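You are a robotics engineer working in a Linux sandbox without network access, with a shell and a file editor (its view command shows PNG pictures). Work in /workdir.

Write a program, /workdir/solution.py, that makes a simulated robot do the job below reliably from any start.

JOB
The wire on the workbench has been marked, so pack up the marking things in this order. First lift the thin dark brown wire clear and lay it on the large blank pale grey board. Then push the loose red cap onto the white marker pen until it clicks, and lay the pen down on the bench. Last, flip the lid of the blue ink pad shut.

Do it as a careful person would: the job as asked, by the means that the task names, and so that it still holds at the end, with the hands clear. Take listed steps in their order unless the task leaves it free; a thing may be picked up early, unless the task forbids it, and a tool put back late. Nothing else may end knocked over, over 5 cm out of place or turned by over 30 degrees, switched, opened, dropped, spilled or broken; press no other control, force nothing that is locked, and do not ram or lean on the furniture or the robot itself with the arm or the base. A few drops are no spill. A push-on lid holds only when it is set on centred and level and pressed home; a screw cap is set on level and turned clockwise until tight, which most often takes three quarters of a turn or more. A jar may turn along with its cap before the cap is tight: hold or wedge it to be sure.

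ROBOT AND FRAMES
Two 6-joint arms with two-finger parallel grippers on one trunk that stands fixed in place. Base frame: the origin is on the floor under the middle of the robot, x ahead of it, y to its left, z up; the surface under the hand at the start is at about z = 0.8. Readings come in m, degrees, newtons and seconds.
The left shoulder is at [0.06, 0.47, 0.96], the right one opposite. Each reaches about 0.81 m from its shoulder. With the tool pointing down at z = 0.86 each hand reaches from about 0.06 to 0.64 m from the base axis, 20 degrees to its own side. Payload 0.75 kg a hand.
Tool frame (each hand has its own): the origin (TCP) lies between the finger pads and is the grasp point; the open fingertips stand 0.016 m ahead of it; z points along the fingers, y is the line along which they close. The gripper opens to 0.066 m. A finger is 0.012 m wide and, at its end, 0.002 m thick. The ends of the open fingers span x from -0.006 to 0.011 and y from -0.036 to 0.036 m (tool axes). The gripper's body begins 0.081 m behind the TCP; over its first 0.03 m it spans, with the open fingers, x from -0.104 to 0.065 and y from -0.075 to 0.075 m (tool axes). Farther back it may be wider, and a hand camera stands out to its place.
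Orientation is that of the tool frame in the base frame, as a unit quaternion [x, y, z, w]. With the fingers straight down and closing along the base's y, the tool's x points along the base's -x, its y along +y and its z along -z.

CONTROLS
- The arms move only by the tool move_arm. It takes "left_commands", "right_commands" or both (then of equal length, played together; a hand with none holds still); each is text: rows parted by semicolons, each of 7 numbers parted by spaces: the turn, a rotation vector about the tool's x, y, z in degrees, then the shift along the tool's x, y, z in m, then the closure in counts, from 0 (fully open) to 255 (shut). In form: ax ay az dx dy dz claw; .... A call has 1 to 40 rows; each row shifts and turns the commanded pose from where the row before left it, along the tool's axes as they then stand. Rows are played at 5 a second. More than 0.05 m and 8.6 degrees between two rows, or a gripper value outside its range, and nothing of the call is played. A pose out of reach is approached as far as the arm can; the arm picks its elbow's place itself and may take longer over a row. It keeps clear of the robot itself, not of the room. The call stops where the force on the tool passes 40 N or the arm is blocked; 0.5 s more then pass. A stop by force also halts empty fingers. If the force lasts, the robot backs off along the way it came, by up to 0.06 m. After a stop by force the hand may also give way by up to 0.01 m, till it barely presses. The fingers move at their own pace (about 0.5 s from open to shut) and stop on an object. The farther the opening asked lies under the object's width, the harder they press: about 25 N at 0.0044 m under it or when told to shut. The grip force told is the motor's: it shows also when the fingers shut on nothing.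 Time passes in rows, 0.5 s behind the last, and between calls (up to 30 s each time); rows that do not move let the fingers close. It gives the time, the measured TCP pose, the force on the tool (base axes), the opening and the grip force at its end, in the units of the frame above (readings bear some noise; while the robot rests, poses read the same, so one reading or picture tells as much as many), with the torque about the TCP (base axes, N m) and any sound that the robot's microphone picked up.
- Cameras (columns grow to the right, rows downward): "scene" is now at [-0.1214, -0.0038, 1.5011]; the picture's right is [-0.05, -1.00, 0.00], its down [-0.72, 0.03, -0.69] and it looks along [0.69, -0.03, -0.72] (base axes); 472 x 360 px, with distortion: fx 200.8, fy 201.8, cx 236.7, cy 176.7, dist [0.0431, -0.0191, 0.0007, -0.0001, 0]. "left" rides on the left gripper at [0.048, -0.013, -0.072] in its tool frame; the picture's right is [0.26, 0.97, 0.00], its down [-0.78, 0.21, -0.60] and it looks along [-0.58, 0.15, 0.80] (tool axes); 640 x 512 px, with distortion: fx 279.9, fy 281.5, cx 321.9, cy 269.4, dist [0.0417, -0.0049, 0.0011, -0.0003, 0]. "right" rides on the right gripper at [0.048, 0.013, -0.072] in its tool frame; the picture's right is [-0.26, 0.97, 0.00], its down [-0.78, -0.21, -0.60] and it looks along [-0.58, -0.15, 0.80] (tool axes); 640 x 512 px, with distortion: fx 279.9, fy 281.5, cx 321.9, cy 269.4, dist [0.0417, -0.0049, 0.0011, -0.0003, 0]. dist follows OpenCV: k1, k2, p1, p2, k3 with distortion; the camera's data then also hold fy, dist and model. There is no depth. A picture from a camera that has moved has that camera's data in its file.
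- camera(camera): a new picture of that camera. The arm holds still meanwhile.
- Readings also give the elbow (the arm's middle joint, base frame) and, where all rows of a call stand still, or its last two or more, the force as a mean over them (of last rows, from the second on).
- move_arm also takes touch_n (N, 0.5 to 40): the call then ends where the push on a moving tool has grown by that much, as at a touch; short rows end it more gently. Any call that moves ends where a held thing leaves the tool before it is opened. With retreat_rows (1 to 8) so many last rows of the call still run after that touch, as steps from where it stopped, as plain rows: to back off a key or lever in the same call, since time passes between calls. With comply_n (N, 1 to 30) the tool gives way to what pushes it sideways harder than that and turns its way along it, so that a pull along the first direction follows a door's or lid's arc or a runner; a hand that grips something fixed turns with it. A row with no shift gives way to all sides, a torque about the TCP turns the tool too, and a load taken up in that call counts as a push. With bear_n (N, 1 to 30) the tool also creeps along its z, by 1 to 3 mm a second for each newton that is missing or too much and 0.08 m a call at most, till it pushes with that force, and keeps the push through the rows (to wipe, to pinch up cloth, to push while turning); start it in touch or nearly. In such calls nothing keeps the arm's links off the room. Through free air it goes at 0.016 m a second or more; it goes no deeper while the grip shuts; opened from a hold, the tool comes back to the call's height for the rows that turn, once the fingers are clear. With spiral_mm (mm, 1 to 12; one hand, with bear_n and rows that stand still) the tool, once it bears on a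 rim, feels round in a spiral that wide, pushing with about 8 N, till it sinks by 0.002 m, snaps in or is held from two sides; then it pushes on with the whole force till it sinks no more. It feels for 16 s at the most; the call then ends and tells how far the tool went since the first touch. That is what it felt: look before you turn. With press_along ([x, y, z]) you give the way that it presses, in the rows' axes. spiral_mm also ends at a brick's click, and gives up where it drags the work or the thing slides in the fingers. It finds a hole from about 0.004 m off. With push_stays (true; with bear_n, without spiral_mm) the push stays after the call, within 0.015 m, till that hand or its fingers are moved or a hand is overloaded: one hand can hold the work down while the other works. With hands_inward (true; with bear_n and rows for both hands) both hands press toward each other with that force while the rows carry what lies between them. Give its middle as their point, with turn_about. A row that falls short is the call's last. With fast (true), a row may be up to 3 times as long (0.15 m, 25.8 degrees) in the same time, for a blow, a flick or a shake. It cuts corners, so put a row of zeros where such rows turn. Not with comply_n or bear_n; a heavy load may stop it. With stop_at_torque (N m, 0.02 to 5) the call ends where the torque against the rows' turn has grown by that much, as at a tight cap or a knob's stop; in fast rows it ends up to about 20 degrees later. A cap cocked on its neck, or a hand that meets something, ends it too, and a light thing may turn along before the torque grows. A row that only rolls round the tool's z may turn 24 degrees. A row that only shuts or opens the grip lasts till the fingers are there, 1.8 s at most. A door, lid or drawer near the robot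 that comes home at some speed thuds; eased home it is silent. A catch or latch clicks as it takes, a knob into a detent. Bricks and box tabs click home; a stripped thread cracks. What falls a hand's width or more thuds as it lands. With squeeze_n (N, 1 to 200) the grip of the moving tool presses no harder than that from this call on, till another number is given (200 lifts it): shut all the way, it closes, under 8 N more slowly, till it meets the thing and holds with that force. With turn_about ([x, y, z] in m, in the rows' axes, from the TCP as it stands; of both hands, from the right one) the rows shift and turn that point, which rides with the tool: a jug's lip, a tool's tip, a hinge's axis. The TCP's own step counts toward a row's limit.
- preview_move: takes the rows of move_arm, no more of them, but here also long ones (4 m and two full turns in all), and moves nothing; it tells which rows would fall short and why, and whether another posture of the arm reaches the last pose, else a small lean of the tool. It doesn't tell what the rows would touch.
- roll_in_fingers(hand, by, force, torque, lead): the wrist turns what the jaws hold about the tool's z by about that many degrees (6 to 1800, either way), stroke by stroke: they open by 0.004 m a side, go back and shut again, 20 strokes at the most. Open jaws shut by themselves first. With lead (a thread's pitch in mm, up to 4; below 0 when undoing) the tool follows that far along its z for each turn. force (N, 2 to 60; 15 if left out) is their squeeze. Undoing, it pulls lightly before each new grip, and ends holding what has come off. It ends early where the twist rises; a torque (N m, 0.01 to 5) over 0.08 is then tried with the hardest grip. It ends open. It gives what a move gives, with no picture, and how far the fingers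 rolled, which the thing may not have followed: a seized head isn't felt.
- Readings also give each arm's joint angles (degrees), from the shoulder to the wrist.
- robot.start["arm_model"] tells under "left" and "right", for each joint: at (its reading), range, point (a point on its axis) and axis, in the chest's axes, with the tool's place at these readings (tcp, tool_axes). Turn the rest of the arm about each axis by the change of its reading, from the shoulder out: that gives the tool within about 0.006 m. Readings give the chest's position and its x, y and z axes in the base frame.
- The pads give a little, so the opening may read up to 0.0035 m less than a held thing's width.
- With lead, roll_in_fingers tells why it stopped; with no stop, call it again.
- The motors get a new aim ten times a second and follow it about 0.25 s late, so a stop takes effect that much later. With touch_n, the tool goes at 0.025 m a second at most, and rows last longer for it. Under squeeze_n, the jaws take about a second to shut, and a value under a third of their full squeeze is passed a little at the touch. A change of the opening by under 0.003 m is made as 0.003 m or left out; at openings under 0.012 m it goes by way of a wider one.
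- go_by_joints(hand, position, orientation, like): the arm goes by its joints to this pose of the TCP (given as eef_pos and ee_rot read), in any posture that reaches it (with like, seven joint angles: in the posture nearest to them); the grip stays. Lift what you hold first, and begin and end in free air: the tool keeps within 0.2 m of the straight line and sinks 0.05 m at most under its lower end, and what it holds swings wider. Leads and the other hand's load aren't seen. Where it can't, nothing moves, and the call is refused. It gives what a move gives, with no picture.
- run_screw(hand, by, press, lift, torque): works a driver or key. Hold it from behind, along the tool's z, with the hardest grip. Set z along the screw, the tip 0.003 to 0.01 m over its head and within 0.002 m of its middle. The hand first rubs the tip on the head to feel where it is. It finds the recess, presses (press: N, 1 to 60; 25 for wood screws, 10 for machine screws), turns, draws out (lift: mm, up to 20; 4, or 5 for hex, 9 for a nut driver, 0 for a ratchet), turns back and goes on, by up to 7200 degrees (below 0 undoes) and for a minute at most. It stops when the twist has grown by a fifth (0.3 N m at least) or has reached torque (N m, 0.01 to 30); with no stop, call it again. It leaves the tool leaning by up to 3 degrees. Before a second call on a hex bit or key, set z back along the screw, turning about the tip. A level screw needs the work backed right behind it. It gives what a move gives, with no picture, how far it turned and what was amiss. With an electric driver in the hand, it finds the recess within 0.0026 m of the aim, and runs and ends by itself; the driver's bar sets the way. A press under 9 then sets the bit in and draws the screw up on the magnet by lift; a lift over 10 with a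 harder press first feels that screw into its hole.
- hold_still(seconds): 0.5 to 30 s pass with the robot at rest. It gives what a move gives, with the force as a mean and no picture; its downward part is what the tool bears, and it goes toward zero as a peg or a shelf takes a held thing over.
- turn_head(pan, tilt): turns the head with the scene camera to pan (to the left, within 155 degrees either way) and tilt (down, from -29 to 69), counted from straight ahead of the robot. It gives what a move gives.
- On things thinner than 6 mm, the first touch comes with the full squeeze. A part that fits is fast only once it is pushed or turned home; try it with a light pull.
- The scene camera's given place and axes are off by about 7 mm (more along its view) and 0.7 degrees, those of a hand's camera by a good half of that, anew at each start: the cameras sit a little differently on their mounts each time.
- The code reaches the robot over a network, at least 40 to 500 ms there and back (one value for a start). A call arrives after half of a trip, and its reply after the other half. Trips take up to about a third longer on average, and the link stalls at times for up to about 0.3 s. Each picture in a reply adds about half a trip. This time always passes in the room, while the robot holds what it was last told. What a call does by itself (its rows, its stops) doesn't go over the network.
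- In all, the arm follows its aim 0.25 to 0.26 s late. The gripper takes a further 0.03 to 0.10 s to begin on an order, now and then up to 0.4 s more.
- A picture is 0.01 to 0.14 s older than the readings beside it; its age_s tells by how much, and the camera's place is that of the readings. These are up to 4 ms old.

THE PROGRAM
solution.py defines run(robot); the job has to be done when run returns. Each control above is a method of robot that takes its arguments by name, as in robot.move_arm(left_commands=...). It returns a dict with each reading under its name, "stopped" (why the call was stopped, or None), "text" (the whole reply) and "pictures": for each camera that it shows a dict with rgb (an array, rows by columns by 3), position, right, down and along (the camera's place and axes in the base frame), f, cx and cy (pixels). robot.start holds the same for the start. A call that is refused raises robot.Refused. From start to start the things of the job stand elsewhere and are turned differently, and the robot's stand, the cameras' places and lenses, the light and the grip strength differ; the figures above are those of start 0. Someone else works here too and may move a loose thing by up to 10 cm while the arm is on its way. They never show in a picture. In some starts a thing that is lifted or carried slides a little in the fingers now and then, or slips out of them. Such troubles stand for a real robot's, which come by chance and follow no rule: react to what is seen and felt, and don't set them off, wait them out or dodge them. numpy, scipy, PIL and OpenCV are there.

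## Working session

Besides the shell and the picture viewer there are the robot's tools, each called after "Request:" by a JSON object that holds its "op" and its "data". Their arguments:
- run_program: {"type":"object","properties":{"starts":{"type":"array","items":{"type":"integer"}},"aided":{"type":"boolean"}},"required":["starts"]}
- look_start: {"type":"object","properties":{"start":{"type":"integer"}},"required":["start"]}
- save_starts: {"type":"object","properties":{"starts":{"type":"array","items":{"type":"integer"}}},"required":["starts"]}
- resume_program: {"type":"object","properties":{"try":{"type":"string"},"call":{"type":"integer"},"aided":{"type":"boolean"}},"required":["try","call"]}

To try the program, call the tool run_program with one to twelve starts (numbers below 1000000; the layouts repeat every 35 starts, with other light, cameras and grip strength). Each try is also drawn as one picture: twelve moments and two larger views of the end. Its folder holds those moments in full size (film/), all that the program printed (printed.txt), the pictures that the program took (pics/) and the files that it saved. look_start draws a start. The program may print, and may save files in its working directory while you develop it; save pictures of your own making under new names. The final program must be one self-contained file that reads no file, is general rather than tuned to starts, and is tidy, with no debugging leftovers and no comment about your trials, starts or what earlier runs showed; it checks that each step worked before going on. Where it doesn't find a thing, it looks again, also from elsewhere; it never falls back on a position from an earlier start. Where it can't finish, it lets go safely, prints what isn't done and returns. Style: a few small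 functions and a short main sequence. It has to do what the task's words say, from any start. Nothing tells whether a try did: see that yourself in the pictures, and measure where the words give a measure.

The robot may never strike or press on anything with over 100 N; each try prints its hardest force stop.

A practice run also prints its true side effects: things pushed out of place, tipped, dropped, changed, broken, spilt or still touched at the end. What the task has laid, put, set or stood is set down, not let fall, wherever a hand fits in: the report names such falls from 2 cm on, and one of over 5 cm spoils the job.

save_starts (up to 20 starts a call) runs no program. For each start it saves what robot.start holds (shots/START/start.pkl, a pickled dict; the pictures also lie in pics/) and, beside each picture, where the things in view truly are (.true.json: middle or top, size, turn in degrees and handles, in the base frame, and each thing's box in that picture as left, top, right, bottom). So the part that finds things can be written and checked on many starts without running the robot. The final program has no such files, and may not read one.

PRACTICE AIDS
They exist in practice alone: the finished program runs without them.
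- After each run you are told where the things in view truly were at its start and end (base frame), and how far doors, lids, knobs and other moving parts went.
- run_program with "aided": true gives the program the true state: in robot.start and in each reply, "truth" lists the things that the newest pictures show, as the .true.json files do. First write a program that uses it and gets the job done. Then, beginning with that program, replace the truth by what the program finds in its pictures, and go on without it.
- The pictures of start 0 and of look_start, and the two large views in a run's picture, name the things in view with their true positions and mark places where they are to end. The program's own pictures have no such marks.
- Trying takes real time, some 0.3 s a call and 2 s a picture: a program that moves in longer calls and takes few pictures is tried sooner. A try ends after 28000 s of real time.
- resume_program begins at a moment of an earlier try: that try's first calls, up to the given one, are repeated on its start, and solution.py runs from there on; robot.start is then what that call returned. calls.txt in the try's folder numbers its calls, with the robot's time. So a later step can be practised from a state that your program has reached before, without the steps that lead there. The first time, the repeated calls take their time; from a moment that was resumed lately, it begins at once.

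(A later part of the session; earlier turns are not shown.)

```bash
cd /workdir; cat src/a_core.py src/b_vision.py
```

```text
"""Pack up the marking things: wire onto the board, cap onto the pen, ink pad shut."""
from collections import namedtuple

import cv2
import numpy as np
from scipy import ndimage
from scipy.optimize import least_squares
from scipy.spatial.transform import Rotation

UP = np.array([0.0, 0.0, 1.0])
BENCH = 0.8
SHOULDER = {"left": np.array([0.06, 0.47, 0.96]), "right": np.array([0.06, -0.47, 0.96])}
UPPER_ARM, FOREARM, WRIST = 0.306, 0.3, 0.2
FINGERTIP, JAWS = 0.016, 0.066


class Failed(Exception):
    """A step can't be finished."""


class Slipped(Exception):
    """A held thing has left the fingers."""


# ---------------------------------------------------------------- geometry

class Pose(namedtuple("Pose", "p R")):
    """A place p and the axes R (as columns) of a tool or a thing."""

    def __call__(self, points):
        return np.asarray(points) @ self.R.T + self.p

    def __mul__(self, other):
        return Pose(self(other.p), self.R @ other.R)

    def inverse(self):
        return Pose(-self.R.T @ self.p, self.R.T)

    def moved(self, shift):
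        return Pose(self.p + shift, self.R)

    @property
    def z(self):
        return self.R[:, 2]


IDENTITY = Pose(np.zeros(3), np.eye(3))


def first(option):
    return option[0]


def norm(v):
    return np.linalg.norm(v, axis=-1)


def unit(v):
    return np.asarray(v, float) / np.expand_dims(norm(v) + 1e-12, -1)


def heading(degrees):
    return np.array([np.cos(np.radians(degrees)), np.sin(np.radians(degrees)), 0.0])


def bearing(v):
    return np.degrees(np.arctan2(v[1], v[0]))


def angle(a, b):
    return np.degrees(np.arccos(np.clip(unit(a) @ unit(b), -1, 1)))


def twist(a, b, axis):
    """The angle from a to b round the axis."""
    return np.degrees(np.arctan2(np.cross(a, b) @ axis, a @ b - (a @ axis) * (b @ axis)))


def turn(axis, degrees):
    return Rotation.from_rotvec(unit(axis) * np.radians(degrees)).as_matrix()


def swing(a, b):
    """The least rotation that takes direction a to direction b."""
    return turn(np.cross(a, b) + [1e-9, 0, 0], angle(a, b))


def attitude(head, lean=0.0):
    """Tool axes: fingers down, camera looking toward head, fingers leaning that way by lean."""
    ahead = heading(head)
    across = np.cross(UP, ahead)
    return turn(across, -lean) @ np.column_stack([-ahead, across, -UP])


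def box(xs, ys, zs):
    return np.array([(x, y, z) for x in xs for y in ys for z in zs], float)


def lathe(*profile):
    """Corner points of a convex turned part, from (place along z, radius) pairs."""
    return np.array([r * heading(a) + z * UP for z, r in profile for a in range(0, 360, 9)])


# ---------------------------------------------------------------- pictures

def ramp(x, low, high):
    return np.clip((x - low) / (high - low), 0, 1)


def blueness(tone):
    return tone[..., 2] - tone[..., 0]


def is_red(tone):
    return ramp(tone[..., 0] - tone[..., 1] - np.maximum(tone[..., 1] - tone[..., 2], 0), 0.15, 0.45)


def is_white(tone):
    return ramp(blueness(tone), 0.02, 0.12) * ramp(tone.mean(-1), -1.4, -0.9)


def is_dark(tone):
    return ramp(-tone.max(-1), 0.45, 0.8)


def is_blue(tone):
    least = np.interp(tone[..., 2], [-1.4, -0.7, -0.2, 0.0], [0.32, 0.17, 0.17, 0.35])
    return ramp(tone[..., 2] - tone[..., :2].max(-1) - least, -0.06, 0.06) * (tone[..., 0] < -0.3)


# A thing is a list of convex parts, each with a test of its colour.
PEN_RADIUS, PEN_SHOULDER, PEN_NIB = 0.00905, 0.0338, 0.061
PEN = [(lathe((-0.061, 0.008), (-0.06, PEN_RADIUS), (PEN_SHOULDER, PEN_RADIUS)), is_white),
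       (lathe((PEN_SHOULDER, 0.00585), (0.0494, 0.00585), (0.0533, 0.0032)), is_white),
       (lathe((0.0533, 0.00195), (0.059, 0.00195), (0.06, 0.0017), (0.0607, 0.001)), is_red)]
CAP_RADIUS, CAP_HALF = 0.009, 0.02
CAP = [(lathe((-CAP_HALF, CAP_RADIUS), (CAP_HALF - 0.001, CAP_RADIUS), (CAP_HALF, 0.008)), is_red),
       (lathe((-CAP_HALF, 0.0064)), is_dark)]
SEATED = Pose((PEN_SHOULDER + CAP_HALF) * UP, np.eye(3))
CAPPED_PEN = [PEN[0], (SEATED(CAP[0][0]), is_red)]
TIPS = [(np.vstack([box([-0.0025, 0.008], [side * 0.033, side * 0.035], [FINGERTIP]),
                    box([-0.004, 0.012], [side * 0.033, side * 0.0475], [-0.008])]), is_dark) for side in (-1, 1)]
BOARD_HALF = np.array([0.17, 0.132])
WIRE_RADIUS, WIRE_LENGTH = 0.003, 0.28
HINGE, LID_WIDTH, PAD_TOP = np.array([0.0, 0.036, 0.008]), 0.074, 0.016
LID = box([-0.056, 0.056], [-LID_WIDTH, 0.001], [0, PAD_TOP - HINGE[2]])


def lid_pose(degrees):
    return Pose(HINGE, turn([-1, 0, 0], degrees))


def ink_pad(degrees):
    return [(box([-0.055, 0.055], [-0.036, 0.036], [0, 0.012]), is_blue), (lid_pose(degrees)(LID), is_blue)]


CELL = 0.002
GRID = np.stack(np.meshgrid(np.arange(0.16, 0.88, CELL), np.arange(-0.58, 0.6, CELL), [0.0], indexing="ij"), -1)[:, :, 0]


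class View:
    """A picture with its camera. Its tones are log colours relative to the bench's colour."""

    def __init__(self, picture, mount=IDENTITY):
        axes = np.column_stack([picture["right"], picture["down"], picture["along"]])
        self.pose = Pose(np.array(picture["position"]), Rotation.from_matrix(axes).as_matrix()) * mount
        self.lens = np.array([[picture["f"], 0, picture["cx"]],
                              [0, picture.get("fy", picture["f"]), picture["cy"]], [0, 0, 1]])
        self.dist = np.array(picture.get("dist", np.zeros(5)), float)
        self.rgb = cv2.GaussianBlur(picture["rgb"].astype(np.float32), (0, 0), 0.6)
        self.bench = self.bench_colour()
        self.tone = self.tones(self.rgb)
        self.gripper = self.tone.max(-1) < -1.1
        self.hidden = np.zeros(self.rgb.shape[:2], np.uint8)

    def bench_colour(self):
        height, width = self.rgb.shape[:2]
        pixels = box(range(0, width, 8), range(0, height, 8), [0])[:, :2]
        spots = self.at_height(pixels, BENCH)
        on_bench = (abs(spots[:, 0] - 0.56) < 0.3) & (abs(spots[:, 1]) < 0.45)
        colours = self.sample(self.rgb, pixels[None])[0][on_bench | (on_bench.sum() < 50)]
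        colours = colours[colours.sum(1) >= 0.7 * np.percentile(colours.sum(1), 95)]
        warmth = (colours[:, 0] + 8) / (colours[:, 2] + 8)
        return np.median(colours[warmth >= np.percentile(warmth, 90) - 0.1], axis=0)

    def tones(self, rgb):
        return np.log((rgb + 8) / (self.bench + 8))

    def pixels(self, points):
        local = self.pose.inverse()(points)
        flat = local[..., :2] / np.maximum(local[..., 2:], 1e-4)
        r2 = np.minimum(norm(flat)[..., None] ** 2, 3.0)
        k1, k2, p1, p2, k3 = self.dist
        flat = flat * (1 + r2 * (k1 + r2 * (k2 + r2 * k3)) + 2 * (flat @ [[p2], [p1]]).clip(-0.1, 0.1)) + r2 * [p2, p1]
        return (flat * self.lens.diagonal()[:2] + self.lens[:2, 2]).clip(-2e4, 2e4)

    def rays(self, pixels):
        flat = cv2.undistortPoints(np.reshape(pixels, (-1, 1, 2)).astype(float), self.lens, self.dist)
        return (np.c_[flat[:, 0], np.ones(len(flat))] @ self.pose.R.T).reshape(np.shape(pixels)[:-1] + (3,))

    def at_height(self, pixels, z):
        rays = self.rays(pixels)
        return self.pose.p + rays * (z - self.pose.p[2]) / np.minimum(rays[..., 2:], -0.01)

    def sees(self, pixels, margin=3):
        return ((pixels >= margin) & (pixels < np.array(self.rgb.shape[1::-1]) - margin)).all(-1)

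    @staticmethod
    def sample(image, pixels):
        return cv2.remap(image, pixels.astype(np.float32), None, cv2.INTER_LINEAR)

    def plan(self, z):
        """The tones as seen from straight above, on the GRID at height z."""
        return self.tones(self.sample(self.rgb, self.pixels(GRID + z * UP)))

    def silhouette(self, thing, pose):
        mask = np.zeros(self.rgb.shape[:2], np.uint8)
        for part, _ in thing:
            hull = cv2.convexHull(np.int32(8 * self.pixels(pose(part))))
            cv2.fillConvexPoly(mask, hull, 1, shift=3)
        return mask


def outline(view, part, pose):
    """Points on the part's outline in the view, with their outward directions in the picture."""
    corners = pose(part)
    hull = cv2.convexHull(np.float32(view.pixels(corners)), returnPoints=False)[:, 0]
    ring = view.pixels(corners[hull])
    sides = np.roll(ring, -1, 0) - ring
    lengths = norm(sides) + 1e-9
    run = np.r_[0, np.cumsum(lengths)]
    at = np.linspace(0, run[-1], int(np.clip(run[-1] / 2.5, 30, 300)), endpoint=False)
    side = np.searchsorted(run, at, side="right") - 1
    share = ((at - run[side]) / lengths[side])[:, None]
    points = corners[hull][side] * (1 - share) + corners[np.roll(hull, -1)][side] * share
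    return points, unit(sides[side][:, ::-1] * [1, -1])


def find_edges(view, pixels, outward, colour, reach):
    """For each outline pixel: how far outward the thing's edge shows, and how clearly."""
    steps = np.arange(-reach - 2, reach + 2.1, 0.5)
    lines = pixels[:, None] + steps[:, None] * outward[:, None]
    along = outward[:, None, ::-1] * [1, -1]
    rgb = sum(view.sample(view.rgb, lines + k * along) for k in (-1, 0, 1)) / 3
    like = colour(view.tones(rgb))
    jump = rgb[:, 6:-2] - rgb[:, 2:-6]
    jump = norm(jump - 0.6 * jump.mean(-1, keepdims=True))
    peak = jump >= ndimage.maximum_filter1d(jump, 5, axis=1)
    clear = peak * np.tanh(jump / 15) * like[:, :-8] * (1 - (0.7 if colour is is_white else 0.95) * like[:, 8:])
    best = np.argmax(clear * np.exp(-(steps[4:-4] / reach) ** 2), axis=1).clip(1, jump.shape[1] - 2)
    rows = np.arange(len(best))
    before, top, after = (jump[rows, best + k] for k in (-1, 0, 1))
    fine = (0.25 * (after - before) / np.maximum(2 * top - before - after, 1e-3)).clip(-0.25, 0.25)
    return steps[4:-4][best] + fine, clear[rows, best]


def edge_equations(view, things, poses, reach):
    """Per thing: outline points, their pixel shift per metre moved, the edges' offsets and clarity."""
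    layers = [(norm(pose(part.mean(0)) - view.pose.p), colour, view.silhouette([(part, colour)], pose))
              for thing, pose in zip(things, poses) for part, colour in thing]
    found = []
    for thing, pose in zip(things, poses):
        columns = []
        for part, colour in thing:
            points, outward = outline(view, part, pose)
            pixels, distance = view.pixels(points), norm(pose(part.mean(0)) - view.pose.p)
            covers = [view.hidden] + [mask for far, shade, mask in layers if far < distance or shade is colour]
            free = view.sees(pixels) & ~np.any([view.sample(mask, (pixels + 2 * outward)[None])[0] for mask in covers], 0)
            slopes = [((view.pixels(points + 1e-5 * d) - pixels) * outward).sum(1) / 1e-5 for d in np.eye(3)]
            rows = np.column_stack([points, *slopes, *find_edges(view, pixels, outward, colour, reach)])
            columns.append(rows[free])
        found.append(np.vstack(columns))
    return found


def fit(views, things, poses, slack=(0.02, 10.0), reaches=(10, 8, 6, 4, 3, 3, 2, 2)):
    """Move the things till their outlines lie on the edges in the views.

    The first view's camera is trusted; the others' cameras are corrected along with the things.
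    slack is the doubt in m and degrees. Gives the poses and, per view and thing, the share of
    the outline that was found.
    """
    state = list(poses) + [view.pose for view in views[1:]]
    weight = np.tile(np.repeat([1 / slack[0], 1 / np.radians(slack[1])], 3), len(state)) ** 2
    total = np.zeros(len(weight))
    for reach in reaches:
        pivot = np.mean([pose.p for pose in state[:len(things)]], axis=0)
        pivots = [pose.p for pose in state[:len(things)]] + [pivot] * (len(views) - 1)
        blocks, shares = [], np.zeros((len(views), len(things)))
        for v, view in enumerate(views):
            for t, rows in enumerate(edge_equations(view, things, state, reach)):
                block = np.zeros((len(rows), len(weight) + 2))
                for k, sign in [(t, 1)] + [(len(things) + v - 1, -1)] * (v > 0):
                    lever = np.cross(rows[:, :3] - pivots[k], rows[:, 3:6])
                    block[:, 6 * k:6 * k + 6] = sign * np.c_[rows[:, 3:6], lever]
                block[:, -2:] = rows[:, 6:]
                blocks.append(block)
                shares[v, t] = np.sum((abs(rows[:, 6]) < 1) & (rows[:, 7] > 0.15)) / max(len(rows), 20)
        rows = np.vstack(blocks)
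        slopes, offsets, clarity = rows[:, :-2], rows[:, -2], rows[:, -1]
        step = np.zeros(len(weight))
        for scale in np.geomspace(reach, max(0.15 * reach, 0.5), 6):
            trust = 0.3 * clarity / (1 + ((offsets - slopes @ step) / scale) ** 2) ** 2
            step = np.linalg.solve(slopes.T * trust @ slopes + np.diag(weight),
                                   slopes.T * trust @ offsets - weight * total)
        total += step
        for k, (shift, twist) in enumerate(step.reshape(-1, 2, 3)):
            R = Rotation.from_rotvec(twist).as_matrix()
            state[k] = Pose(pivots[k] + R @ (state[k].p - pivots[k]) + shift, R @ state[k].R)
        for view, pose in zip(views[1:], state[len(things):]):
            view.pose = pose
    return state[:len(things)], shares
```

```bash
cd /workdir; cat src/d_hand.py src/e_take.py
```

```text
# ---------------------------------------------------------------- the arms

HIGH, EMPTY = 0.96, 0.0012


def joints(side, pose):
    """The arm's joint angles for a tool pose, and how far its wrist is from the shoulder."""
    wrist = pose.p - WRIST * pose.z - SHOULDER[side]
    reach, yaw = norm(wrist), bearing(wrist)
    across = heading(yaw + 90)
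    bend = np.arccos(min((UPPER_ARM ** 2 + reach ** 2 - FOREARM ** 2) / (2 * UPPER_ARM * reach), 1))
    upper = np.cos(bend) * unit(wrist) + np.sin(bend) * np.cross(unit(wrist), across)
    forearm = unit(wrist - UPPER_ARM * upper)
    hinge = unit(np.cross(forearm, pose.z))
    shoulder = twist(UP, upper, across) - 11.3
    sign = 1 if side == "right" else -1
    return [sign * yaw, shoulder, 0.0, twist(UP, forearm, across) - shoulder, sign * twist(across, hinge, forearm),
            angle(forearm, pose.z), sign * twist(hinge, pose.R[:, 1], pose.z)], reach


def strain(side, pose):
    """How near the arm comes to its limits: 0 at ease, about 1 at a limit."""
    (_, shoulder, _, _, roll, pitch, spin), reach = joints(side, pose)
    over = [(reach - 0.56) / 0.035, (0.24 - reach) / 0.06, (shoulder - 58) / 10, (abs(roll) - 90) / 40,
            (35 - pitch) / 20, (pitch - 112) / 12, (abs(spin) - 155) / 17]
    return np.sum(np.maximum(over, 0) ** 2)


def hull(opening):
    """The gripper as boxes in the tool frame: their least and greatest corners."""
    half = opening / 2
    return np.array([[(-0.006, -half - 0.01, -0.004), (0.012, half + 0.01, FINGERTIP)],
                     [(-0.012, -half - 0.028, -0.04), (0.02, half + 0.028, -0.004)],
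                     [(-0.025, -half - 0.045, -0.081), (0.03, half + 0.045, -0.04)],
                     [(-0.104, -0.04, -0.14), (0.07, 0.04, -0.075)],
                     [(-0.035, -0.075, -0.14), (0.04, 0.075, -0.081)]])


def skin(opening):
    return np.vstack([box(*np.linspace(low, high, 3).T) for low, high in hull(opening)])


def clearance(pose, opening, points):
    """How far the points stay from the gripper in that pose."""
    local = pose.inverse()(points)[:, None]
    low, high = hull(opening).transpose(1, 0, 2)
    beyond = np.maximum(low - local, local - high)
    return np.min(norm(np.maximum(beyond, 0)) + np.minimum(beyond.max(-1), 0), initial=1.0)


class Hand:
    """One arm with its gripper and its camera."""

    def __init__(self, rig, side):
        self.rig, self.side, self.claw = rig, side, 0
        self.mount, self.sureness = IDENTITY, 0.3
        self.load, self.held = None, IDENTITY

    @property
    def pose(self):
        state = self.rig.state
        return Pose(np.array(state[self.side + "_eef_pos"]), Rotation.from_quat(state[self.side + "_ee_rot"]).as_matrix())

    @property
    def opening(self):
        return self.rig.state[self.side + "_opening"]

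    def play(self, steps, **options):
        """Play rows, each a turn and a shift in the tool's axes. Tells whether all of them ran."""
        for start in range(0, len(steps), 40):
            rows = [" ".join(f"{x:.5f}" for x in step) + f" {self.claw}" for step in steps[start:start + 40]]
            if self.rig.call("move_arm", **{self.side + "_commands": "; ".join(rows)}, **options)["stopped"]:
                return False
        return True

    def follow(self, way, pace=0.025, **options):
        """Go in straight lines through these poses, by at most pace metres a row."""
        here, steps = self.pose, []
        for there in way:
            spin = Rotation.from_matrix(here.R.T @ there.R).as_rotvec()
            count = int(max(norm(there.p - here.p) / pace, np.degrees(norm(spin)) / 7)) + 1
            for left in range(count, 0, -1):
                shift = here.inverse()(there.p) / left
                steps.append(np.r_[np.degrees(spin) / count, shift])
                here = here * Pose(shift, Rotation.from_rotvec(spin / count).as_matrix())
        return self.play(steps, **options)

    def go(self, pose, pace=0.025, tries=1, within=0.0015):
        """Go to the pose; further tries make up for what the soft joints leave undone."""
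        for _ in range(tries):
            if not self.follow([pose], pace):
                return False
            if norm(self.pose.p - pose.p) < within:
                break
        return True

    def rise(self, z):
        """Draw the hand back and up, at least to that height."""
        if self.pose.p[2] < z - 0.01:
            self.go(self.pose.moved((z - self.pose.p[2]) * (UP - self.pose.z * [0.7, 0.7, 0])))

    def travel(self, pose):
        """Go to a pose that may lie far off, high over the things on the bench."""
        if norm(pose.p - self.pose.p) > 0.05 or norm(pose.R - self.pose.R).max() > 0.35:
            self.rise(HIGH)
            over = pose.moved(max(HIGH - pose.p[2], 0) * UP)
            try:
                self.rig.call("go_by_joints", hand=self.side, position=over.p.tolist(),
                              orientation=Rotation.from_matrix(over.R).as_quat().tolist(),
                              like=[float(a) for a in joints(self.side, over)[0]])
            except self.rig.robot.Refused:
                self.go(over)
        if norm(pose.p - self.pose.p) > 0.015 or norm(pose.R - self.pose.R).max() > 0.08:
            self.go(pose)

    def press(self, direction, force, rows=6):
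        """Creep along the direction till the tool pushes with that force."""
        return self.play(np.zeros((rows, 6)), bear_n=force, press_along=(self.pose.R.T @ direction).tolist())

    def grip(self, opening):
        self.claw = int(round(255 * (1 - np.clip(opening / JAWS, 0, 1))))
        self.play(np.zeros((1, 6)))

    def take(self, name):
        self.grip(0)
        if self.opening < EMPTY:
            raise Slipped(name)
        self.load = name

    def let_go(self, opening):
        self.load = None
        self.grip(opening)

    def look(self):
        """A view from the hand. The open fingertips in it tell how the camera sits on its mount."""
        view = View(self.rig.picture(self.side), self.mount)
        if self.opening > JAWS - 0.001 and self.sureness < 0.5:
            (tips,), share = fit([view], [TIPS], [self.pose], (0.004, 0.4), (24, 20, 12, 6, 3, 2))
            dbg('mount', self.side, share, (view.pose.inverse() * self.pose * tips.inverse() * view.pose).p)
            if share[0, 0] > self.sureness:
                change = view.pose.inverse() * self.pose * tips.inverse() * view.pose
                self.mount, self.sureness, view.pose = self.mount * change, share[0, 0], view.pose * change
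        return view


class Rig:
    """The robot, with its latest readings."""

    def __init__(self, robot):
        self.robot, self.state, self.heard = robot, dict(robot.start), ""
        self.left, self.right = Hand(self, "left"), Hand(self, "right")
        self.obstacles, self.skew, self.pen_place = np.zeros((0, 3)), IDENTITY, None

    def call(self, control, **arguments):
        reply = getattr(self.robot, control)(**arguments)
        self.state.update(reply)
        self.heard += "".join(line for line in reply["text"].splitlines() if "heard" in line)
        for hand in self.left, self.right:
            if hand.load and hand.opening < EMPTY:
                lost, hand.load = hand.load, None
                raise Slipped(lost)
        return reply

    def picture(self, camera):
        return self.call("camera", camera=camera)["pictures"][camera]


# ---------------------------------------------------------------- looking for things and taking them

PARK = {"left": Pose(np.array([0.28, 0.5, 1.02]), attitude(0)), "right": Pose(np.array([0.28, -0.5, 1.02]), attitude(0))}
FAR, NEAR = 0.12, 0.04
TO_PAD = Pose(np.array([0.002, 0.0, 0.002]), np.eye(3))


def cramp(gap, least):
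    return np.maximum(1 - gap / least, 0) ** 2


def hardship(side, pose, opening, obstacles):
    """The cost of a tool pose: strain, and nearness of the gripper to the bench and the obstacles."""
    body = pose(skin(opening)[54:])[:, 2].min() - BENCH
    return strain(side, pose) + cramp(body, 0.02) + cramp(clearance(pose, opening, obstacles), 0.015)


def easiest(hand, point, heads, opening, lean=0):
    """Cost and pose of the easiest grasp at the point, with the tool facing one of these ways."""
    poses = [(Pose(point, attitude(head, tilt)) * TO_PAD.inverse(), tilt) for head in heads for tilt in range(-35, 55, 5)]
    return min(((hardship(hand.side, pose, opening, hand.rig.obstacles) + ((tilt - lean) / 50) ** 2, pose)
                for pose, tilt in poses), key=first)


def above(pose, height):
    return pose.moved(pose.z * height / pose.z[2])


def park(hand):
    hand.travel(PARK[hand.side])


def calibrate(hand):
    """Hold the open fingers over bare bench till the camera has seen them well."""
    side = np.sign(SHOULDER[hand.side][1])
    for x, y in (0.33, 0.2), (0.36, 0.1), (0.3, 0.3):
        if hand.sureness < 0.5:
            hand.travel(Pose(np.array([x, side * y, 0.97]), attitude(-side * 25)))
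            hand.look()


def overview(rig):
    for hand in rig.left, rig.right:
        if not hand.load:
            park(hand)
    view = View(rig.picture("scene"))
    pad = find_pad(view)
    rig.obstacles = pad_points(pad) if pad else rig.obstacles
    return view


def search(hand, spot, name):
    """What spot finds in a view from the head, or else from the hand at several places."""
    found = spot(overview(hand.rig))
    for x, y in (0.3, 0.2), (0.25, 0.0), (0.3, -0.2), (0.25, 0.35), (0.25, -0.35):
        if found is None and strain(hand.side, Pose(np.array([x, y, 1.0]), attitude(0))) < 3:
            hand.travel(Pose(np.array([x, y, 1.0]), attitude(0)))
            found = spot(hand.look())
    if found is None:
        raise Failed(f"the {name} is nowhere to be seen")
    return found


def home_in(hand, spot, name):
    """Bring the open hand just over the grasp that spot finds, looking again on the way."""
    hand.grip(JAWS)
    grasp, height = search(hand, spot, name), FAR
    for _ in range(9):
        if height == FAR:
            hand.travel(above(grasp, FAR).moved(0.025 * grasp.R[:, 0]))
        else:
            hand.go(above(grasp, NEAR), tries=2, within=0.004)
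        seen = spot(hand.look())
        dbg('home_in', name, height, grasp, seen)
        if seen is None:
            grasp, height = grasp if height == NEAR else search(hand, spot, name), FAR
            continue
        off = norm(seen.p - grasp.p) + 0.001 * angle(seen.R[:, 1], grasp.R[:, 1])
        if height == NEAR and off < 0.025:
            return seen
        grasp, height = seen, NEAR if off < 0.06 else FAR
    raise Failed(f"the hand doesn't get to the {name}")


def touch_down(hand, force=2):
    """Lower the tool till it rests on something, then take the load off."""
    for _ in range(6):
        before = hand.pose.p[2]
        if not hand.press(-UP, force) or before - hand.pose.p[2] < 0.002:
            break
    hand.go(hand.pose.moved(0.002 * UP))
```

```bash
cd /workdir; cat src/g_cap.py src/h_lid.py
```

```text
# ---------------------------------------------------------------- the cap and the pen

WAITING = np.array([0.42, 0.12, 0.89])


def take_cap(hand):
    """Take the cap near its closed end and note how it lies in the fingers."""
    def spot(view):
        nonlocal cap
        cap = find_cap(view)
        if cap is None:
            return None
        dbg('cap', cap, '@marker cap')
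        toward = bearing(cap.p - SHOULDER[hand.side])
        return easiest(hand, cap(0.006 * UP), toward + np.arange(-45, 46, 15), 0.04, lean=15)[1]

    cap = None
    grasp = home_in(hand, spot, "cap")
    hand.go(grasp, pace=0.012, tries=4, within=0.001)
    hand.take("cap")
    hand.held = hand.pose.inverse() * cap
    hand.go(hand.pose.moved(0.06 * UP))


def take_pen(hand, thing):
    """Take the pen by its middle, nib ahead, and note how it lies in the fingers."""
    def spot(view):
        nonlocal pen
        pen = find_pen(view, thing, pen.z if pen else heading(180))
        if pen is None:
            return None
        dbg('pen', pen, '@marker pen')
        return easiest(hand, pen.p * [1, 1, 0] + (BENCH + FINGERTIP) * UP, [bearing(pen.z)], 0.04)[1]

    pen = None
    grasp = home_in(hand, spot, "pen")
    hand.grip(0.04)
    hand.go(above(grasp, 0.008), pace=0.012, tries=2)
    touch_down(hand)
    hand.take("pen")
    hand.held = Pose(np.array([0.003, 0, 0.007]), hand.pose.R.T @ pen.R)
    hand.rig.pen_place = hand.rig.pen_place or pen
    hand.go(hand.pose.moved(0.06 * UP))


def feel(hand, thing, view):
    """Note how the held thing lies in the fingers now; it may have slid or swung."""
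    held = Pose(hand.held.p * [1, 0, 1], swing(hand.held.z, hand.held.z * [1, 0, 1]) @ hand.held.R)
    score, pose = best_fit(view, thing, [hand.pose * hand.held], slack=(0.005, 5.0))
    if score < 0.75:
        guesses = [held.moved(slide * held.z + [x, 0, z]) for slide in (-0.008, 0, 0.008)
                   for x, z in ((0, 0), (0.005, 0), (-0.005, 0), (0, 0.005), (0, -0.005))]
        guesses += [Pose(np.zeros(3), turn([0, 1, 0], degrees)) * held for degrees in (-30, -15, 15, 30)]
        score, pose = best_fit(view, thing, [hand.pose * guess for guess in guesses], slack=(0.005, 5.0))
    dbg('feel', hand.side, score, hand.held, hand.pose.inverse() * pose)
    hand.held = hand.pose.inverse() * pose
    return pose


def nib_guesses(view, pen):
    """The pen as expected, and moved so that its nib lies on each small red spot nearby."""
    _, _, stats, middles = cv2.connectedComponentsWithStats(np.uint8(is_red(view.tone) > 0.5))
    nib = pen((PEN_NIB - 0.004) * UP)
    spots = middles[(stats[:, 4] > 12) & (stats[:, 4] < 400) & (norm(middles - view.pixels(nib)) < 120)]
    spots = sorted(spots, key=lambda spot: norm(spot - view.pixels(nib)))[:4]
    rays = [view.rays(spot) for spot in spots]
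    return [pen] + [pen.moved(view.pose.p + unit(ray) * (norm(nib - view.pose.p) + depth) - nib)
                    for ray in rays for depth in (-0.015, 0.015)]


def sight(rig, views):
    """Cap and pen as the two hand cameras show them, in the left arm's readings."""
    left, right = rig.left, rig.right
    cap, pen_read = feel(left, CAP, views[0]), feel(right, PEN, views[1])
    views[0].hidden = views[0].silhouette(CAP, cap)
    score, pen = best_fit(views[0], PEN, nib_guesses(views[0], rig.skew * pen_read), slack=(0.015, 5.0))
    dbg('left only', score, cap.inverse() * pen)
    camera = views[1].pose
    views[1].pose = pen * pen_read.inverse() * camera
    (cap, pen), shares = fit(views, [CAP, PEN], [cap, pen], slack=(0.005, 3.0))
    rig.skew = views[1].pose * camera.inverse()
    left.held, right.held = left.pose.inverse() * cap, (rig.skew * right.pose).inverse() * pen
    dbg('both', shares.round(2).tolist(), cap.inverse() * pen)
    return cap, pen, shares


def plan_meeting(rig):
    """Easy, low poses of the right and the left tool at which the cap sits on the pen."""
    def costs(hand, seat):
        for roll in range(0, 360, 15):
            tool = seat * Pose(np.zeros(3), turn(UP, roll)) * hand.held.inverse()
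            if strain(hand.side, tool) < 1:
                yield hardship(hand.side, tool, 0.018, rig.obstacles) + joints(hand.side, tool)[1], tool

    options = []
    for place in box([0.38, 0.43], [-0.03, 0.03], [0.93, 0.97]):
        for axis in [turn(heading(d + 90), 30) @ UP for d in range(0, 360, 30)]:
            pen = Pose(place, swing(UP, axis))
            rights = sorted(costs(rig.right, pen), key=first)[:2]
            lefts = list(costs(rig.left, pen * SEATED)) if rights else []
            options += [(a + b + 0.5 * (right.R[:, 1] @ left.R[:, 1]) ** 2 + place @ [-1, 0, 2], right, left)
                        for a, right in rights for b, left in lefts]
    for cost, right, left in sorted(options, key=first):
        if min(clearance(right, 0.018, left(skin(0.018))), clearance(left, 0.018, right(skin(0.018)))) > 0.01:
            dbg('meeting', cost, right, left, np.round(joints('right', right)[0]), np.round(joints('left', left)[0]))
            return right, left
    raise Failed("the hands can't bring cap and pen together")


def gauge(rig):
    """By the readings: the pen, the way from the cap's mouth to the pen's axis, and the gap from nib to mouth."""
    pen = rig.skew * rig.right.pose * rig.right.held
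    mouth = pen.inverse()((rig.left.pose * rig.left.held)(-CAP_HALF * UP))
    return pen, -pen.R[:, :2] @ mouth[:2], mouth[2] - PEN_NIB


def swung(hand, shift):
    """The tool's pose when its wrist alone moves the held thing sideways by that much."""
    wrist, thing = hand.pose(-WRIST * UP), (hand.pose * hand.held)(-CAP_HALF * UP)
    R = swing(thing - wrist, thing + shift - wrist)
    return Pose(wrist + R @ (hand.pose.p - wrist), R @ hand.pose.R)


def steer(rig, goal):
    """Close the gap to that goal. The shoulder has much play, so the wrist alone keeps the cap in line."""
    for _ in range(8):
        pen, aside, gap = gauge(rig)
        dbg('steer', (1000 * rig.left.pose.R.T @ aside).round(1), round(1000 * gap, 1))
        if norm(aside) < 0.0006 and gap < goal + 0.0015:
            break
        rig.left.go(swung(rig.left, 0.7 * aside).moved(np.clip(goal - gap, -0.007, 0) * pen.z))


def line_up(rig):
    """Bring the cap's mouth right before the nib, by sight."""
    for _ in range(10):
        dbg('expect', (1000 * rig.left.pose.R.T @ gauge(rig)[1]).round(1), round(1000 * gauge(rig)[2], 1))
        sight(rig, [rig.left.look(), rig.right.look()])
        (pen, aside, gap), cap = gauge(rig), rig.left.pose * rig.left.held
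        dbg('line_up', (1000 * rig.left.pose.R.T @ aside).round(1), round(1000 * gap, 1), 'tilt', angle(cap.z, pen.z))
        if norm(aside) > 0.005 or angle(cap.z, pen.z) > 4 or gap > 0.035:
            goal = Pose(pen((PEN_NIB + CAP_HALF) * UP), swing(cap.z, pen.z) @ cap.R) * rig.left.held.inverse()
            rig.left.follow([rig.left.pose.moved(max(0.03 - gap, 0) * pen.z),
                             goal.moved(0.05 * pen.z), goal.moved(0.022 * pen.z)], pace=0.012)
        elif norm(aside) > 0.0015 or gap > 0.012:
            steer(rig, 0.008)
        else:
            return True
    return False


def slide_on(rig):
    """Slide the cap over the nib. Tells whether it has passed the rim of the pen's neck."""
    steer(rig, -0.004)
    for _ in range(4):
        pen, aside, gap = gauge(rig)
        dbg('slide_on', (1000 * rig.left.pose.R.T @ aside).round(1), round(1000 * gap, 1))
        if gap < -0.012:
            return True
        rig.left.go(swung(rig.left, 0.7 * aside).moved(-0.005 * pen.z), pace=0.003)
    return gauge(rig)[2] < -0.012


def push_home(rig):
    """Push the cap along the pen, harder and harder. Tells whether it has clicked."""
    for force in 8, 12, 16, 20:
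        rig.left.press(-gauge(rig)[0].z, force, 8)
        dbg('push', force, round(1000 * gauge(rig)[2], 1), rig.heard)
        if has_clicked(rig):
            return True
    return False


def has_clicked(rig):
    return "snap" in rig.heard or "click" in rig.heard


def bring_together(rig):
    """Take cap and pen, as far as they aren't in hand, and hold the cap before the nib."""
    left, right = rig.left, rig.right
    if not left.load:
        take_cap(left)
    left.go(Pose(WAITING, left.pose.R))
    feel(left, CAP, left.look())
    if not right.load:
        take_pen(right, PEN)
    feel(right, PEN, right.look())
    pen_tool, cap_tool = plan_meeting(rig)
    axis = (pen_tool * right.held).z
    left.rise(HIGH + 0.02)
    right.travel(pen_tool.moved(0.03 * UP))
    right.go(pen_tool)
    left.travel(cap_tool.moved(0.1 * axis))
    left.go(cap_tool.moved(0.06 * axis))


def cap_pen(rig):
    """Push the cap onto the pen. Tells whether it has clicked."""
    bring_together(rig)
    rig.heard = ""
    for _ in range(5):
        done = line_up(rig) and slide_on(rig) and push_home(rig)
        if done:
            rig.left.let_go(0.045)
        rig.left.go(rig.left.pose.moved(0.05 * gauge(rig)[0].z), pace=0.008)
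        if done:
            return True
    return False


def resting_place(rig):
    """Where the capped pen is to lie: about where it lay, clear of the bench's edge and the ink pad."""
    start = rig.pen_place
    line = box([0], [0], np.linspace(-0.06, 0.074, 12))

    def cost(pen):
        gap = np.min(norm((pen(line)[:, None] - rig.obstacles)[..., :2]), initial=1.0)
        return 4 * cramp(gap, 0.05) + ((pen.p[0] - start.p[0] - 0.03) / 0.03) ** 2 + ((pen.p[1] - start.p[1]) / 0.03) ** 2

    shifts = box(np.arange(-0.01, 0.03, 0.005), np.arange(-0.025, 0.03, 0.005), [0])
    return min((start.moved(shift) for shift in shifts[norm(shifts) < 0.027]), key=cost)


def lay_pen(rig):
    """Lay the capped pen down. Tells whether it lies where it should."""
    hand = rig.right
    if not hand.load:
        take_pen(hand, CAPPED_PEN)
    overview(rig)
    feel(hand, CAPPED_PEN, hand.look())
    pen = resting_place(rig)
    axes = attitude(bearing(pen.z))
    axes = swing(axes @ hand.held.z, pen.z * [1, 1, 0]) @ axes
    place = Pose(pen.p * [1, 1, 0] + (BENCH + PEN_RADIUS) * UP - axes @ hand.held.p, axes)
    hand.travel(place.moved(0.1 * UP))
    hand.go(place.moved(0.015 * UP), pace=0.012, tries=2, within=0.004)
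    touch_down(hand)
    hand.let_go(0.024)
    hand.grip(0.04)
    hand.go(hand.pose.moved(0.06 * UP), pace=0.012)
    lying = search(hand, lambda view: find_pen(view, CAPPED_PEN, pen.z), "pen")
    dbg('laid pen', pen, lying, '@marker pen')
    return norm((lying.p - pen.p)[:2]) < 0.035


# ---------------------------------------------------------------- the ink pad

LID_ANGLES = (0, 30, 70, 110, 135)
# The way of the fingertips, behind and above the hinge. It climbs, since the lid's edge clings to the fingers and must rise.
STROKE = [(0.08, 0.1), (0.08, 0.031), (0.055, 0.038), (0.04, 0.044), (0.025, 0.051), (0.01, 0.056),
          (-0.005, 0.058), (-0.022, 0.051), (-0.036, 0.038), (-0.045, 0.022)]


def plan_stroke(hand, pad):
    """The tool's poses that push the lid over with the upright flank of the shut fingers."""
    tips = pad.pose(HINGE + np.array([(0, behind, up) for behind, up in STROKE]))
    across = heading(bearing(pad.pose.p - SHOULDER[hand.side]) + 90)
    options = []
    for skew in 0, -12, 12, -24, 24, 180, 168, 192:
        for lean in range(0, 45, 3):
            axes = turn(across, -lean) @ attitude(bearing(-pad.pose.R[:, 1]) + skew)
            way = [Pose(tip - FINGERTIP * axes[:, 2], axes) for tip in tips]
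            cost = sum(strain(hand.side, way[k]) for k in (1, 3, -1)) + (lean / 20) ** 2
            options.append((cost + (np.sin(np.radians(skew)) / 0.5) ** 2 + 0.5 * (skew > 90), way))
    dbg('stroke', min(options, key=first)[0], min(options, key=first)[1][1], np.round(joints(hand.side, min(options, key=first)[1][1])[0]))
    return min(options, key=first)[1]


def shut_lid(rig):
    """Push the lid over and down. Tells whether it is shut."""
    def spot(view):
        nonlocal pad
        pad = find_pad(view, LID_ANGLES, pad)
        return pad and Pose(pad.pose([0, 0.015, 0.1]), plan_stroke(hand, pad)[0].R)

    hand, pad = rig.right, None
    home_in(hand, spot, "ink pad")
    way = plan_stroke(hand, pad)
    hand.grip(0)
    hand.go(way[0], tries=2, within=0.004)
    hand.follow(way[1:3], pace=0.012)
    dbg('tip', pad.pose.inverse()(hand.pose(FINGERTIP * UP)) - HINGE)
    for pose in way[3:]:
        hand.go(pose, pace=0.007)
        dbg('tip', pad.pose.inverse()(hand.pose(FINGERTIP * UP)) - HINGE)
    touch_down(hand, 3)
    hand.go(hand.pose.moved(0.09 * UP), pace=0.015)
    hand.grip(JAWS)
    hand.go(hand.pose.moved(0.06 * UP))
    return (spot(hand.look()) or search(hand, spot, "ink pad")) and pad.lid == 0


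# ---------------------------------------------------------------- the job

STEPS = [(move_wire, "the wire is not on the board"), (cap_pen, "the cap is not on the pen"),
         (lay_pen, "the pen is not laid down"), (shut_lid, "the ink pad is not shut")]


def attempt(step, rig):
    """Do the step, and again if it didn't work or something slipped."""
    for _ in range(5):
        try:
            if step(rig):
                return
        except Slipped as lost:
            print(f"The {lost} is not in the fingers; trying again.")
    raise Failed("it didn't work in five tries")


def clear_hands(rig):
    """Set down whatever is still held, and draw both hands back."""
    for hand in rig.left, rig.right:
        if hand.load:
            hand.load = None
            place = np.array([0.4, 0.1 if hand is rig.left else -0.12, BENCH + 0.06])
            hand.travel(Pose(place, attitude(bearing(place - SHOULDER[hand.side]))))
            touch_down(hand)
            hand.grip(0.04)
        park(hand)


def run(robot):
    rig, todo = Rig(robot), list(STEPS)
    try:
        rig.call("turn_head", pan=0, tilt=48)
        for hand in rig.right, rig.left:
            calibrate(hand)
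            park(hand)
        while todo:
            attempt(todo[0][0], rig)
            todo.pop(0)
    except (Failed, robot.Refused) as reason:
        print(f"Stopped: {reason}. Not done: " + "; ".join(text for _, text in todo) + ".")
    clear_hands(rig)
```

```bash
cd /workdir; cat src/c_find.py src/f_wire.py
```

```text
# ---------------------------------------------------------------- finding the things

def disc(diameter):
    return cv2.getStructuringElement(cv2.MORPH_ELLIPSE, (int(diameter / CELL) | 1,) * 2)


def bar_mean(image, degrees, length, width, aside=0.0):
    """Mean of a plan over a bar round each cell."""
    cells = int(np.hypot(length, width + 2 * abs(aside)) / CELL / 2) + 1
    offsets = (np.moveaxis(np.mgrid[-cells:cells + 1, -cells:cells + 1], 0, -1)) * CELL
    inside = ((abs(offsets @ heading(degrees)[:2]) <= length / 2)
              & (abs(offsets @ heading(degrees + 90)[:2] - aside) <= width / 2))
    return cv2.filter2D(np.float32(image), -1, np.float32(inside / inside.sum()), borderType=cv2.BORDER_CONSTANT)


def best_bar(score, degrees):
    """Score, place and heading of the best cell, given a function from heading to a plan of scores."""
    peaks = [(scores.max(), scores.argmax(), d) for d in degrees for scores in [score(d)]]
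    value, cell, d = max(peaks)
    return value, GRID.reshape(-1, 3)[cell], d


def find_board(view):
    tone = view.plan(BENCH)
    blue = blueness(tone)
    vote = np.clip(blue - 0.05, -0.05, 0.1) * (tone.mean(-1) > -0.65) * (blue < 0.38)
    rim = np.maximum(vote, 0)
    value, place, degrees = best_bar(
        lambda d: bar_mean(vote + rim, d, *2 * BOARD_HALF) - 1.4 * bar_mean(rim, d, *2 * BOARD_HALF + 0.055),
        range(0, 180, 4))
    return Pose(place + (BENCH + 0.003) * UP, turn(UP, degrees)) if value > 0.012 else None


def thin_lines(view):
    """Plans of how much darker than their light ground the thin lines are, and of where bench or board is bare."""
    tone = view.plan(BENCH + WIRE_RADIUS)
    light = tone.mean(-1)
    ground = cv2.morphologyEx(light, cv2.MORPH_CLOSE, disc(0.022))
    clutter = np.uint8((ground < -0.85) | (is_blue(tone) > 0.9) | (abs(GRID[..., 1]) > 0.53))
    clutter = cv2.dilate(cv2.morphologyEx(clutter, cv2.MORPH_OPEN, disc(0.01)), disc(0.018))
    return (ground - light) * (clutter == 0), (light > -0.4) & (abs(blueness(tone) - 0.1) < 0.27)


def spread(points):
    """The points' standard deviations along their main axes, and the first of those axes."""
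    _, sizes, axes = np.linalg.svd(points - points.mean(0), full_matrices=False)
    return sizes / np.sqrt(len(points)), axes[0]


def thinned(points):
    """One point for each few millimetres."""
    _, cell = np.unique(np.round(points / 0.006), axis=0, return_inverse=True)
    return np.array([points[cell.ravel() == k].mean(0) for k in range(cell.max() + 1)])


def pieces(ridge, least):
    """The connected lines that are at least that dark, each as a mask."""
    crests = (ridge > least) & (ridge > 0.7 * cv2.dilate(ridge, disc(0.014)))
    labels, count = ndimage.label(cv2.dilate(np.uint8(crests), disc(0.01)), np.ones((3, 3)))
    return [crests & (labels == k) for k in np.nonzero(np.bincount(labels[crests]) > 15)[0]]


def find_wire(view):
    """Points along the wire: the longest, darkest thin line that is bent and has bare ground on both sides."""
    ridge, bare = thin_lines(view)
    options = [(0.035, None)]
    for least in 0.08, 0.14, 0.25, 0.4:
        for cells in pieces(ridge, least):
            darkness = np.median(ridge[cells])
            points = thinned(GRID[cells & (ridge > 0.45 * darkness)] + (BENCH + WIRE_RADIUS) * UP)
            span, away = norm(np.ptp(points, axis=0)), cv2.distanceTransform(np.uint8(~cells), cv2.DIST_L2, 3) * CELL
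            if 0.11 < span < WIRE_LENGTH and len(points) < 600 * span and least > 0.25 * min(darkness, 1):
                alone = ramp(bare[(away > 0.008) & (away < 0.02)].mean(), 0.6, 0.85)
                options.append((span * min(darkness, 0.5) ** 0.5 * ramp(spread(points)[0][1], 0.005, 0.013) * alone, points))
                dbg('wire?', least, points.mean(0), span, darkness, len(points), alone, options[-1][0])
    return max(options, key=first)[1]


def track_wire(view, wire):
    """The wire's points moved a little, onto the parts of it that the view shows, and any new parts."""
    ridge, _ = thin_lines(view)
    lines = cv2.GaussianBlur(np.float32(ramp(ridge, 0.25, 0.6)), (0, 0), 0.003 / CELL)
    shifts = box(*[np.arange(-0.04, 0.041, CELL)] * 2, [0])[:, None]
    options = []
    for degrees in range(-12, 13, 3):
        places = (wire - wire.mean(0)) @ turn(UP, degrees).T + wire.mean(0) + shifts
        scores = view.sample(lines, (places - GRID[0, 0])[..., 1::-1] / CELL).mean(1)
        options.append((scores.max(), places[scores.argmax()]))
    score, moved = max(options, key=first)
    dbg('track', score, moved.mean(0) - wire.mean(0))
    if score < 0.2:
        return None
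    for cells in pieces(ridge, 0.5):
        points = thinned(GRID[cells] + (BENCH + WIRE_RADIUS) * UP)
        gaps = norm(points[:, None] - moved).min(1)
        if np.sum(gaps < 0.004) > 5:
            moved = np.vstack([moved, points[gaps > 0.012]])
    return moved


def find_pen(view, thing, toward):
    """The lying pen. Unless the view shows its tip well, it is taken to point roughly toward that way."""
    tone = view.plan(BENCH + PEN_RADIUS)
    light = tone.mean(-1) > -0.8
    blue = np.clip(blueness(tone), 0, 0.15)
    white = blue * light * (blueness(tone) < 0.36)
    busy = np.where(light, blue, 0.07)
    value, place, degrees = best_bar(
        lambda d: bar_mean(white, d, 0.09, 0.013) - np.maximum(*(bar_mean(busy, d, 0.09, 0.008, a) for a in (-0.02, 0.02))),
        range(0, 180, 6))
    if value < 0.035:
        return None
    axis = heading(degrees) * np.copysign(1, heading(degrees) @ toward)
    ends = [Pose(place + (BENCH + PEN_RADIUS) * UP, swing(UP, way)) for way in (axis, -axis)]
    if not is_close(view, ends[0]):
        return ends[0].moved(0.012 * axis)
    (score, pen), (other_score, other) = (
        best_fit(view, thing, [end.moved(s * end.z) for s in (-0.005, 0.015, 0.035)], slack=(0.015, 4.0)) for end in ends)
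    dbg('find_pen', score, other_score)
    if max(score, other_score) < 0.5:
        return None
    return other if other_score > score + 0.1 else pen


def blob(view, colour, z, least, most):
    """The largest patch of that colour over the bench with an area (square metres) in that range."""
    seam = int(0.006 * view.lens[0, 0] / max(view.pose.p[2] - BENCH, 0.2)) | 1
    mask = cv2.morphologyEx(np.uint8(colour(view.tone) > 0.5), cv2.MORPH_CLOSE, np.ones((seam + 2,) * 2))
    _, labels, stats, middles = cv2.connectedComponentsWithStats(mask)
    spots = view.at_height(middles, z)
    areas = stats[:, 4] * (view.pose.inverse()(spots)[:, 2] / view.lens[0, 0]) ** 2
    good = (areas > least) & (areas < most) & (abs(spots[:, 0] - 0.53) < 0.33) & (abs(spots[:, 1]) < 0.52)
    good[0] = False
    return ndimage.binary_fill_holes(labels == np.argmax(areas * good)) if good.any() else None


def centroid(mask):
    return np.argwhere(mask).mean(0)[::-1]


def match(view, mask, thing, pose):
    """Slide the thing level till its silhouette lies on the mask. Gives the overlap and the pose."""
    middle = view.at_height(centroid(mask), pose.p[2])
    unseen = view.gripper & ~mask
    pose = Pose(middle, pose.R)
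    for _ in range(3):
        shape = (view.silhouette(thing, pose) > 0) & ~unseen
        if not shape.any():
            return 0.0, pose
        overlap = (shape & mask).sum() / (shape | mask).sum()
        pose = pose.moved(middle - view.at_height(centroid(shape), pose.p[2]))
    return overlap, pose


def best_fit(view, thing, guesses, **options):
    """Score and pose for the guess that fits best, by its outline and by the colours of its parts."""
    def tried(guess):
        (pose,), share = fit([view], [thing], [guess], **options)
        tones = view.sample(view.tone, view.pixels(pose([part.mean(0) for part, _ in thing]))[None])[0]
        return share[0, 0] + 0.1 * sum(colour(tone) for (_, colour), tone in zip(thing, tones)), pose

    return max(map(tried, guesses), key=first)


def is_close(view, pose):
    return norm(view.pose.p - pose.p) < 0.35


def find_cap(view):
    """The cap, standing or lying; a lying one may be either way round."""
    mask = blob(view, is_red, BENCH + 0.015, 1.5e-4, 2.5e-3)
    if mask is None:
        return None
    standing = match(view, mask, CAP, Pose((BENCH + CAP_HALF) * UP, np.eye(3)))[1]
    if not is_close(view, standing):
        return standing
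    lying = max((match(view, mask, CAP, Pose((BENCH + CAP_RADIUS) * UP, swing(UP, heading(d))))
                 for d in range(0, 180, 15)), key=first)[1]
    score, cap = best_fit(view, CAP, [standing, lying], slack=(0.02, 4.0))
    return cap if score > 0.4 else None


Pad = namedtuple("Pad", "pose lid")


def find_pad(view, lids=(110,), before=None):
    """The ink pad and which of these angles its lid stands at. In doubt it faces as it did before."""
    mask = blob(view, is_blue, BENCH + 0.02, 1.5e-3, 0.025)
    if mask is None:
        return None

    def tried(degrees, lid):
        overlap, pose = match(view, mask, ink_pad(lid), Pose(BENCH * UP, turn(UP, degrees)))
        return overlap - 0.08 * (before is not None and angle(before.pose.R[:, 0], pose.R[:, 0]) > 35), Pad(pose, lid)

    _, pad = max((tried(degrees, lid) for degrees in range(0, 360, 10) for lid in lids), key=first)
    score, pad = max((tried(bearing(pad.pose.R[:, 0]) + d, pad.lid) for d in range(-6, 7, 2)), key=first)
    dbg('find_pad', score, pad.pose, bearing(pad.pose.R[:, 0]), pad.lid, '@ink pad', '@ink pad lid')
    return pad if score > 0.5 else None


def pad_points(pad):
    """Points all over the ink pad and its lid."""
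    base = box(np.linspace(-0.055, 0.055, 8), np.linspace(-0.036, 0.036, 5), [PAD_TOP])
    lid = box(np.linspace(-0.056, 0.056, 10), np.linspace(-LID_WIDTH, 0, 5), [0.006])
    return pad.pose(np.vstack([base, lid_pose(pad.lid)(lid)]))


# ---------------------------------------------------------------- the wire

def pinch(hand, wire):
    """The best grasp across the wire: near its middle, where it is straight."""
    options = []
    for point in wire[np.unique(np.round(wire / 0.012), axis=0, return_index=True)[1]]:
        piece = wire[norm(wire - point) < 0.02]
        if len(piece) > 4:
            sizes, along = spread(piece)
            point = wire[norm(wire - point) < 0.007].mean(0)
            outward = bearing(along * (along @ (point - SHOULDER[hand.side])))
            cost, pose = easiest(hand, point * [1, 1, 0] + (BENCH + FINGERTIP) * UP, [outward], 0.035)
            options.append((cost + (norm(point - wire.mean(0)) / 0.04) ** 2 + (sizes[1] / 0.006) ** 2, pose))
    return min(options, key=first)[1]


def take_wire(hand):
    """Take the wire and lift it clear.

    Gives the tool's pose and the wire's points as it was taken, and how far from there it seemed to be from afar.
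    """
    def spot(view):
        nonlocal wire, from_afar
        if wire is None:
            wire = from_afar = find_wire(view)
        else:
            wire = track_wire(view, wire)
        dbg('wire', None if wire is None else wire.mean(0), '@brown wire')
        return None if wire is None else pinch(hand, wire)

    wire = from_afar = None
    grasp = home_in(hand, spot, "wire")
    hand.grip(0.035)
    hand.go(above(grasp, 0.008), pace=0.012, tries=2)
    touch_down(hand)
    hand.take("wire")
    taken, pad = hand.pose, hand.rig.obstacles * [1, 1, 0]
    gap = np.min(norm(pad[:, None] - wire * [1, 1, 0]), initial=1.0)
    away = unit(wire.mean(0) * [1, 1, 0] - pad.mean(0)) * (0.05 - gap) if gap < 0.04 else np.zeros(3)
    hand.follow([taken.moved(0.015 * UP), taken.moved(0.02 * UP + away), taken.moved(0.13 * UP + away)], pace=0.012)
    return taken, wire, (from_afar - wire[:len(from_afar)]).mean(0)


def margin(board, points):
    """How far the points keep inside the board's edges."""
    return np.min(BOARD_HALF - abs(board.inverse()(points)[:, :2]))


def plan_laying(hand, taken, wire, board):
    """The tool's pose that has the wire in the middle of the board, even if it has rolled over in the fingers."""
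    wire = np.vstack([wire, taken(taken.inverse()(wire) * [1, -1, 1])])
    middle = np.r_[cv2.minEnclosingCircle(np.float32(1000 * wire[:, :2]))[0], 1000 * BENCH] / 1000
    head, lean = bearing(taken.R[:, 1]) - 90, twist(taken.z, -UP, taken.R[:, 1])
    options = []
    for degrees in range(-90, 91, 10):
        move = Pose(board.p, turn(UP, degrees)) * IDENTITY.moved(-middle)
        cost, pose = easiest(hand, move(taken(TO_PAD.p)), [head + degrees], 0.035, lean)
        options.append((cost + 3 * cramp(margin(board, move(wire)), 0.06) + (degrees / 150) ** 2, pose))
    dbg('laying', head, lean, *min(options, key=first))
    return min(options, key=first)[1]


def move_wire(rig):
    """Lay the wire on the board. Tells whether it lies there."""
    hand = rig.left
    board = search(hand, find_board, "board")
    taken, wire, error = take_wire(hand)
    for _ in range(3):
        place = plan_laying(hand, taken, wire, board.moved(-0.7 * error.clip(-0.025, 0.025)))
        hand.go(place.moved(0.12 * UP))
        before, board = board, find_board(View(rig.picture("scene"))) or board
        dbg('board', before, board, '@blank backing board')
        if norm(board.p - before.p) < 0.02:
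            break
    hand.go(place.moved(0.012 * UP), pace=0.012, tries=2, within=0.005)
    touch_down(hand)
    hand.let_go(0.012)
    hand.grip(0.035)
    hand.go(hand.pose.moved(0.06 * UP), pace=0.012)
    board, wire = search(hand, find_board, "board"), search(hand, find_wire, "wire")
    dbg('laid', margin(board, wire), '@brown wire')
    return margin(board, wire) > 0.008
```

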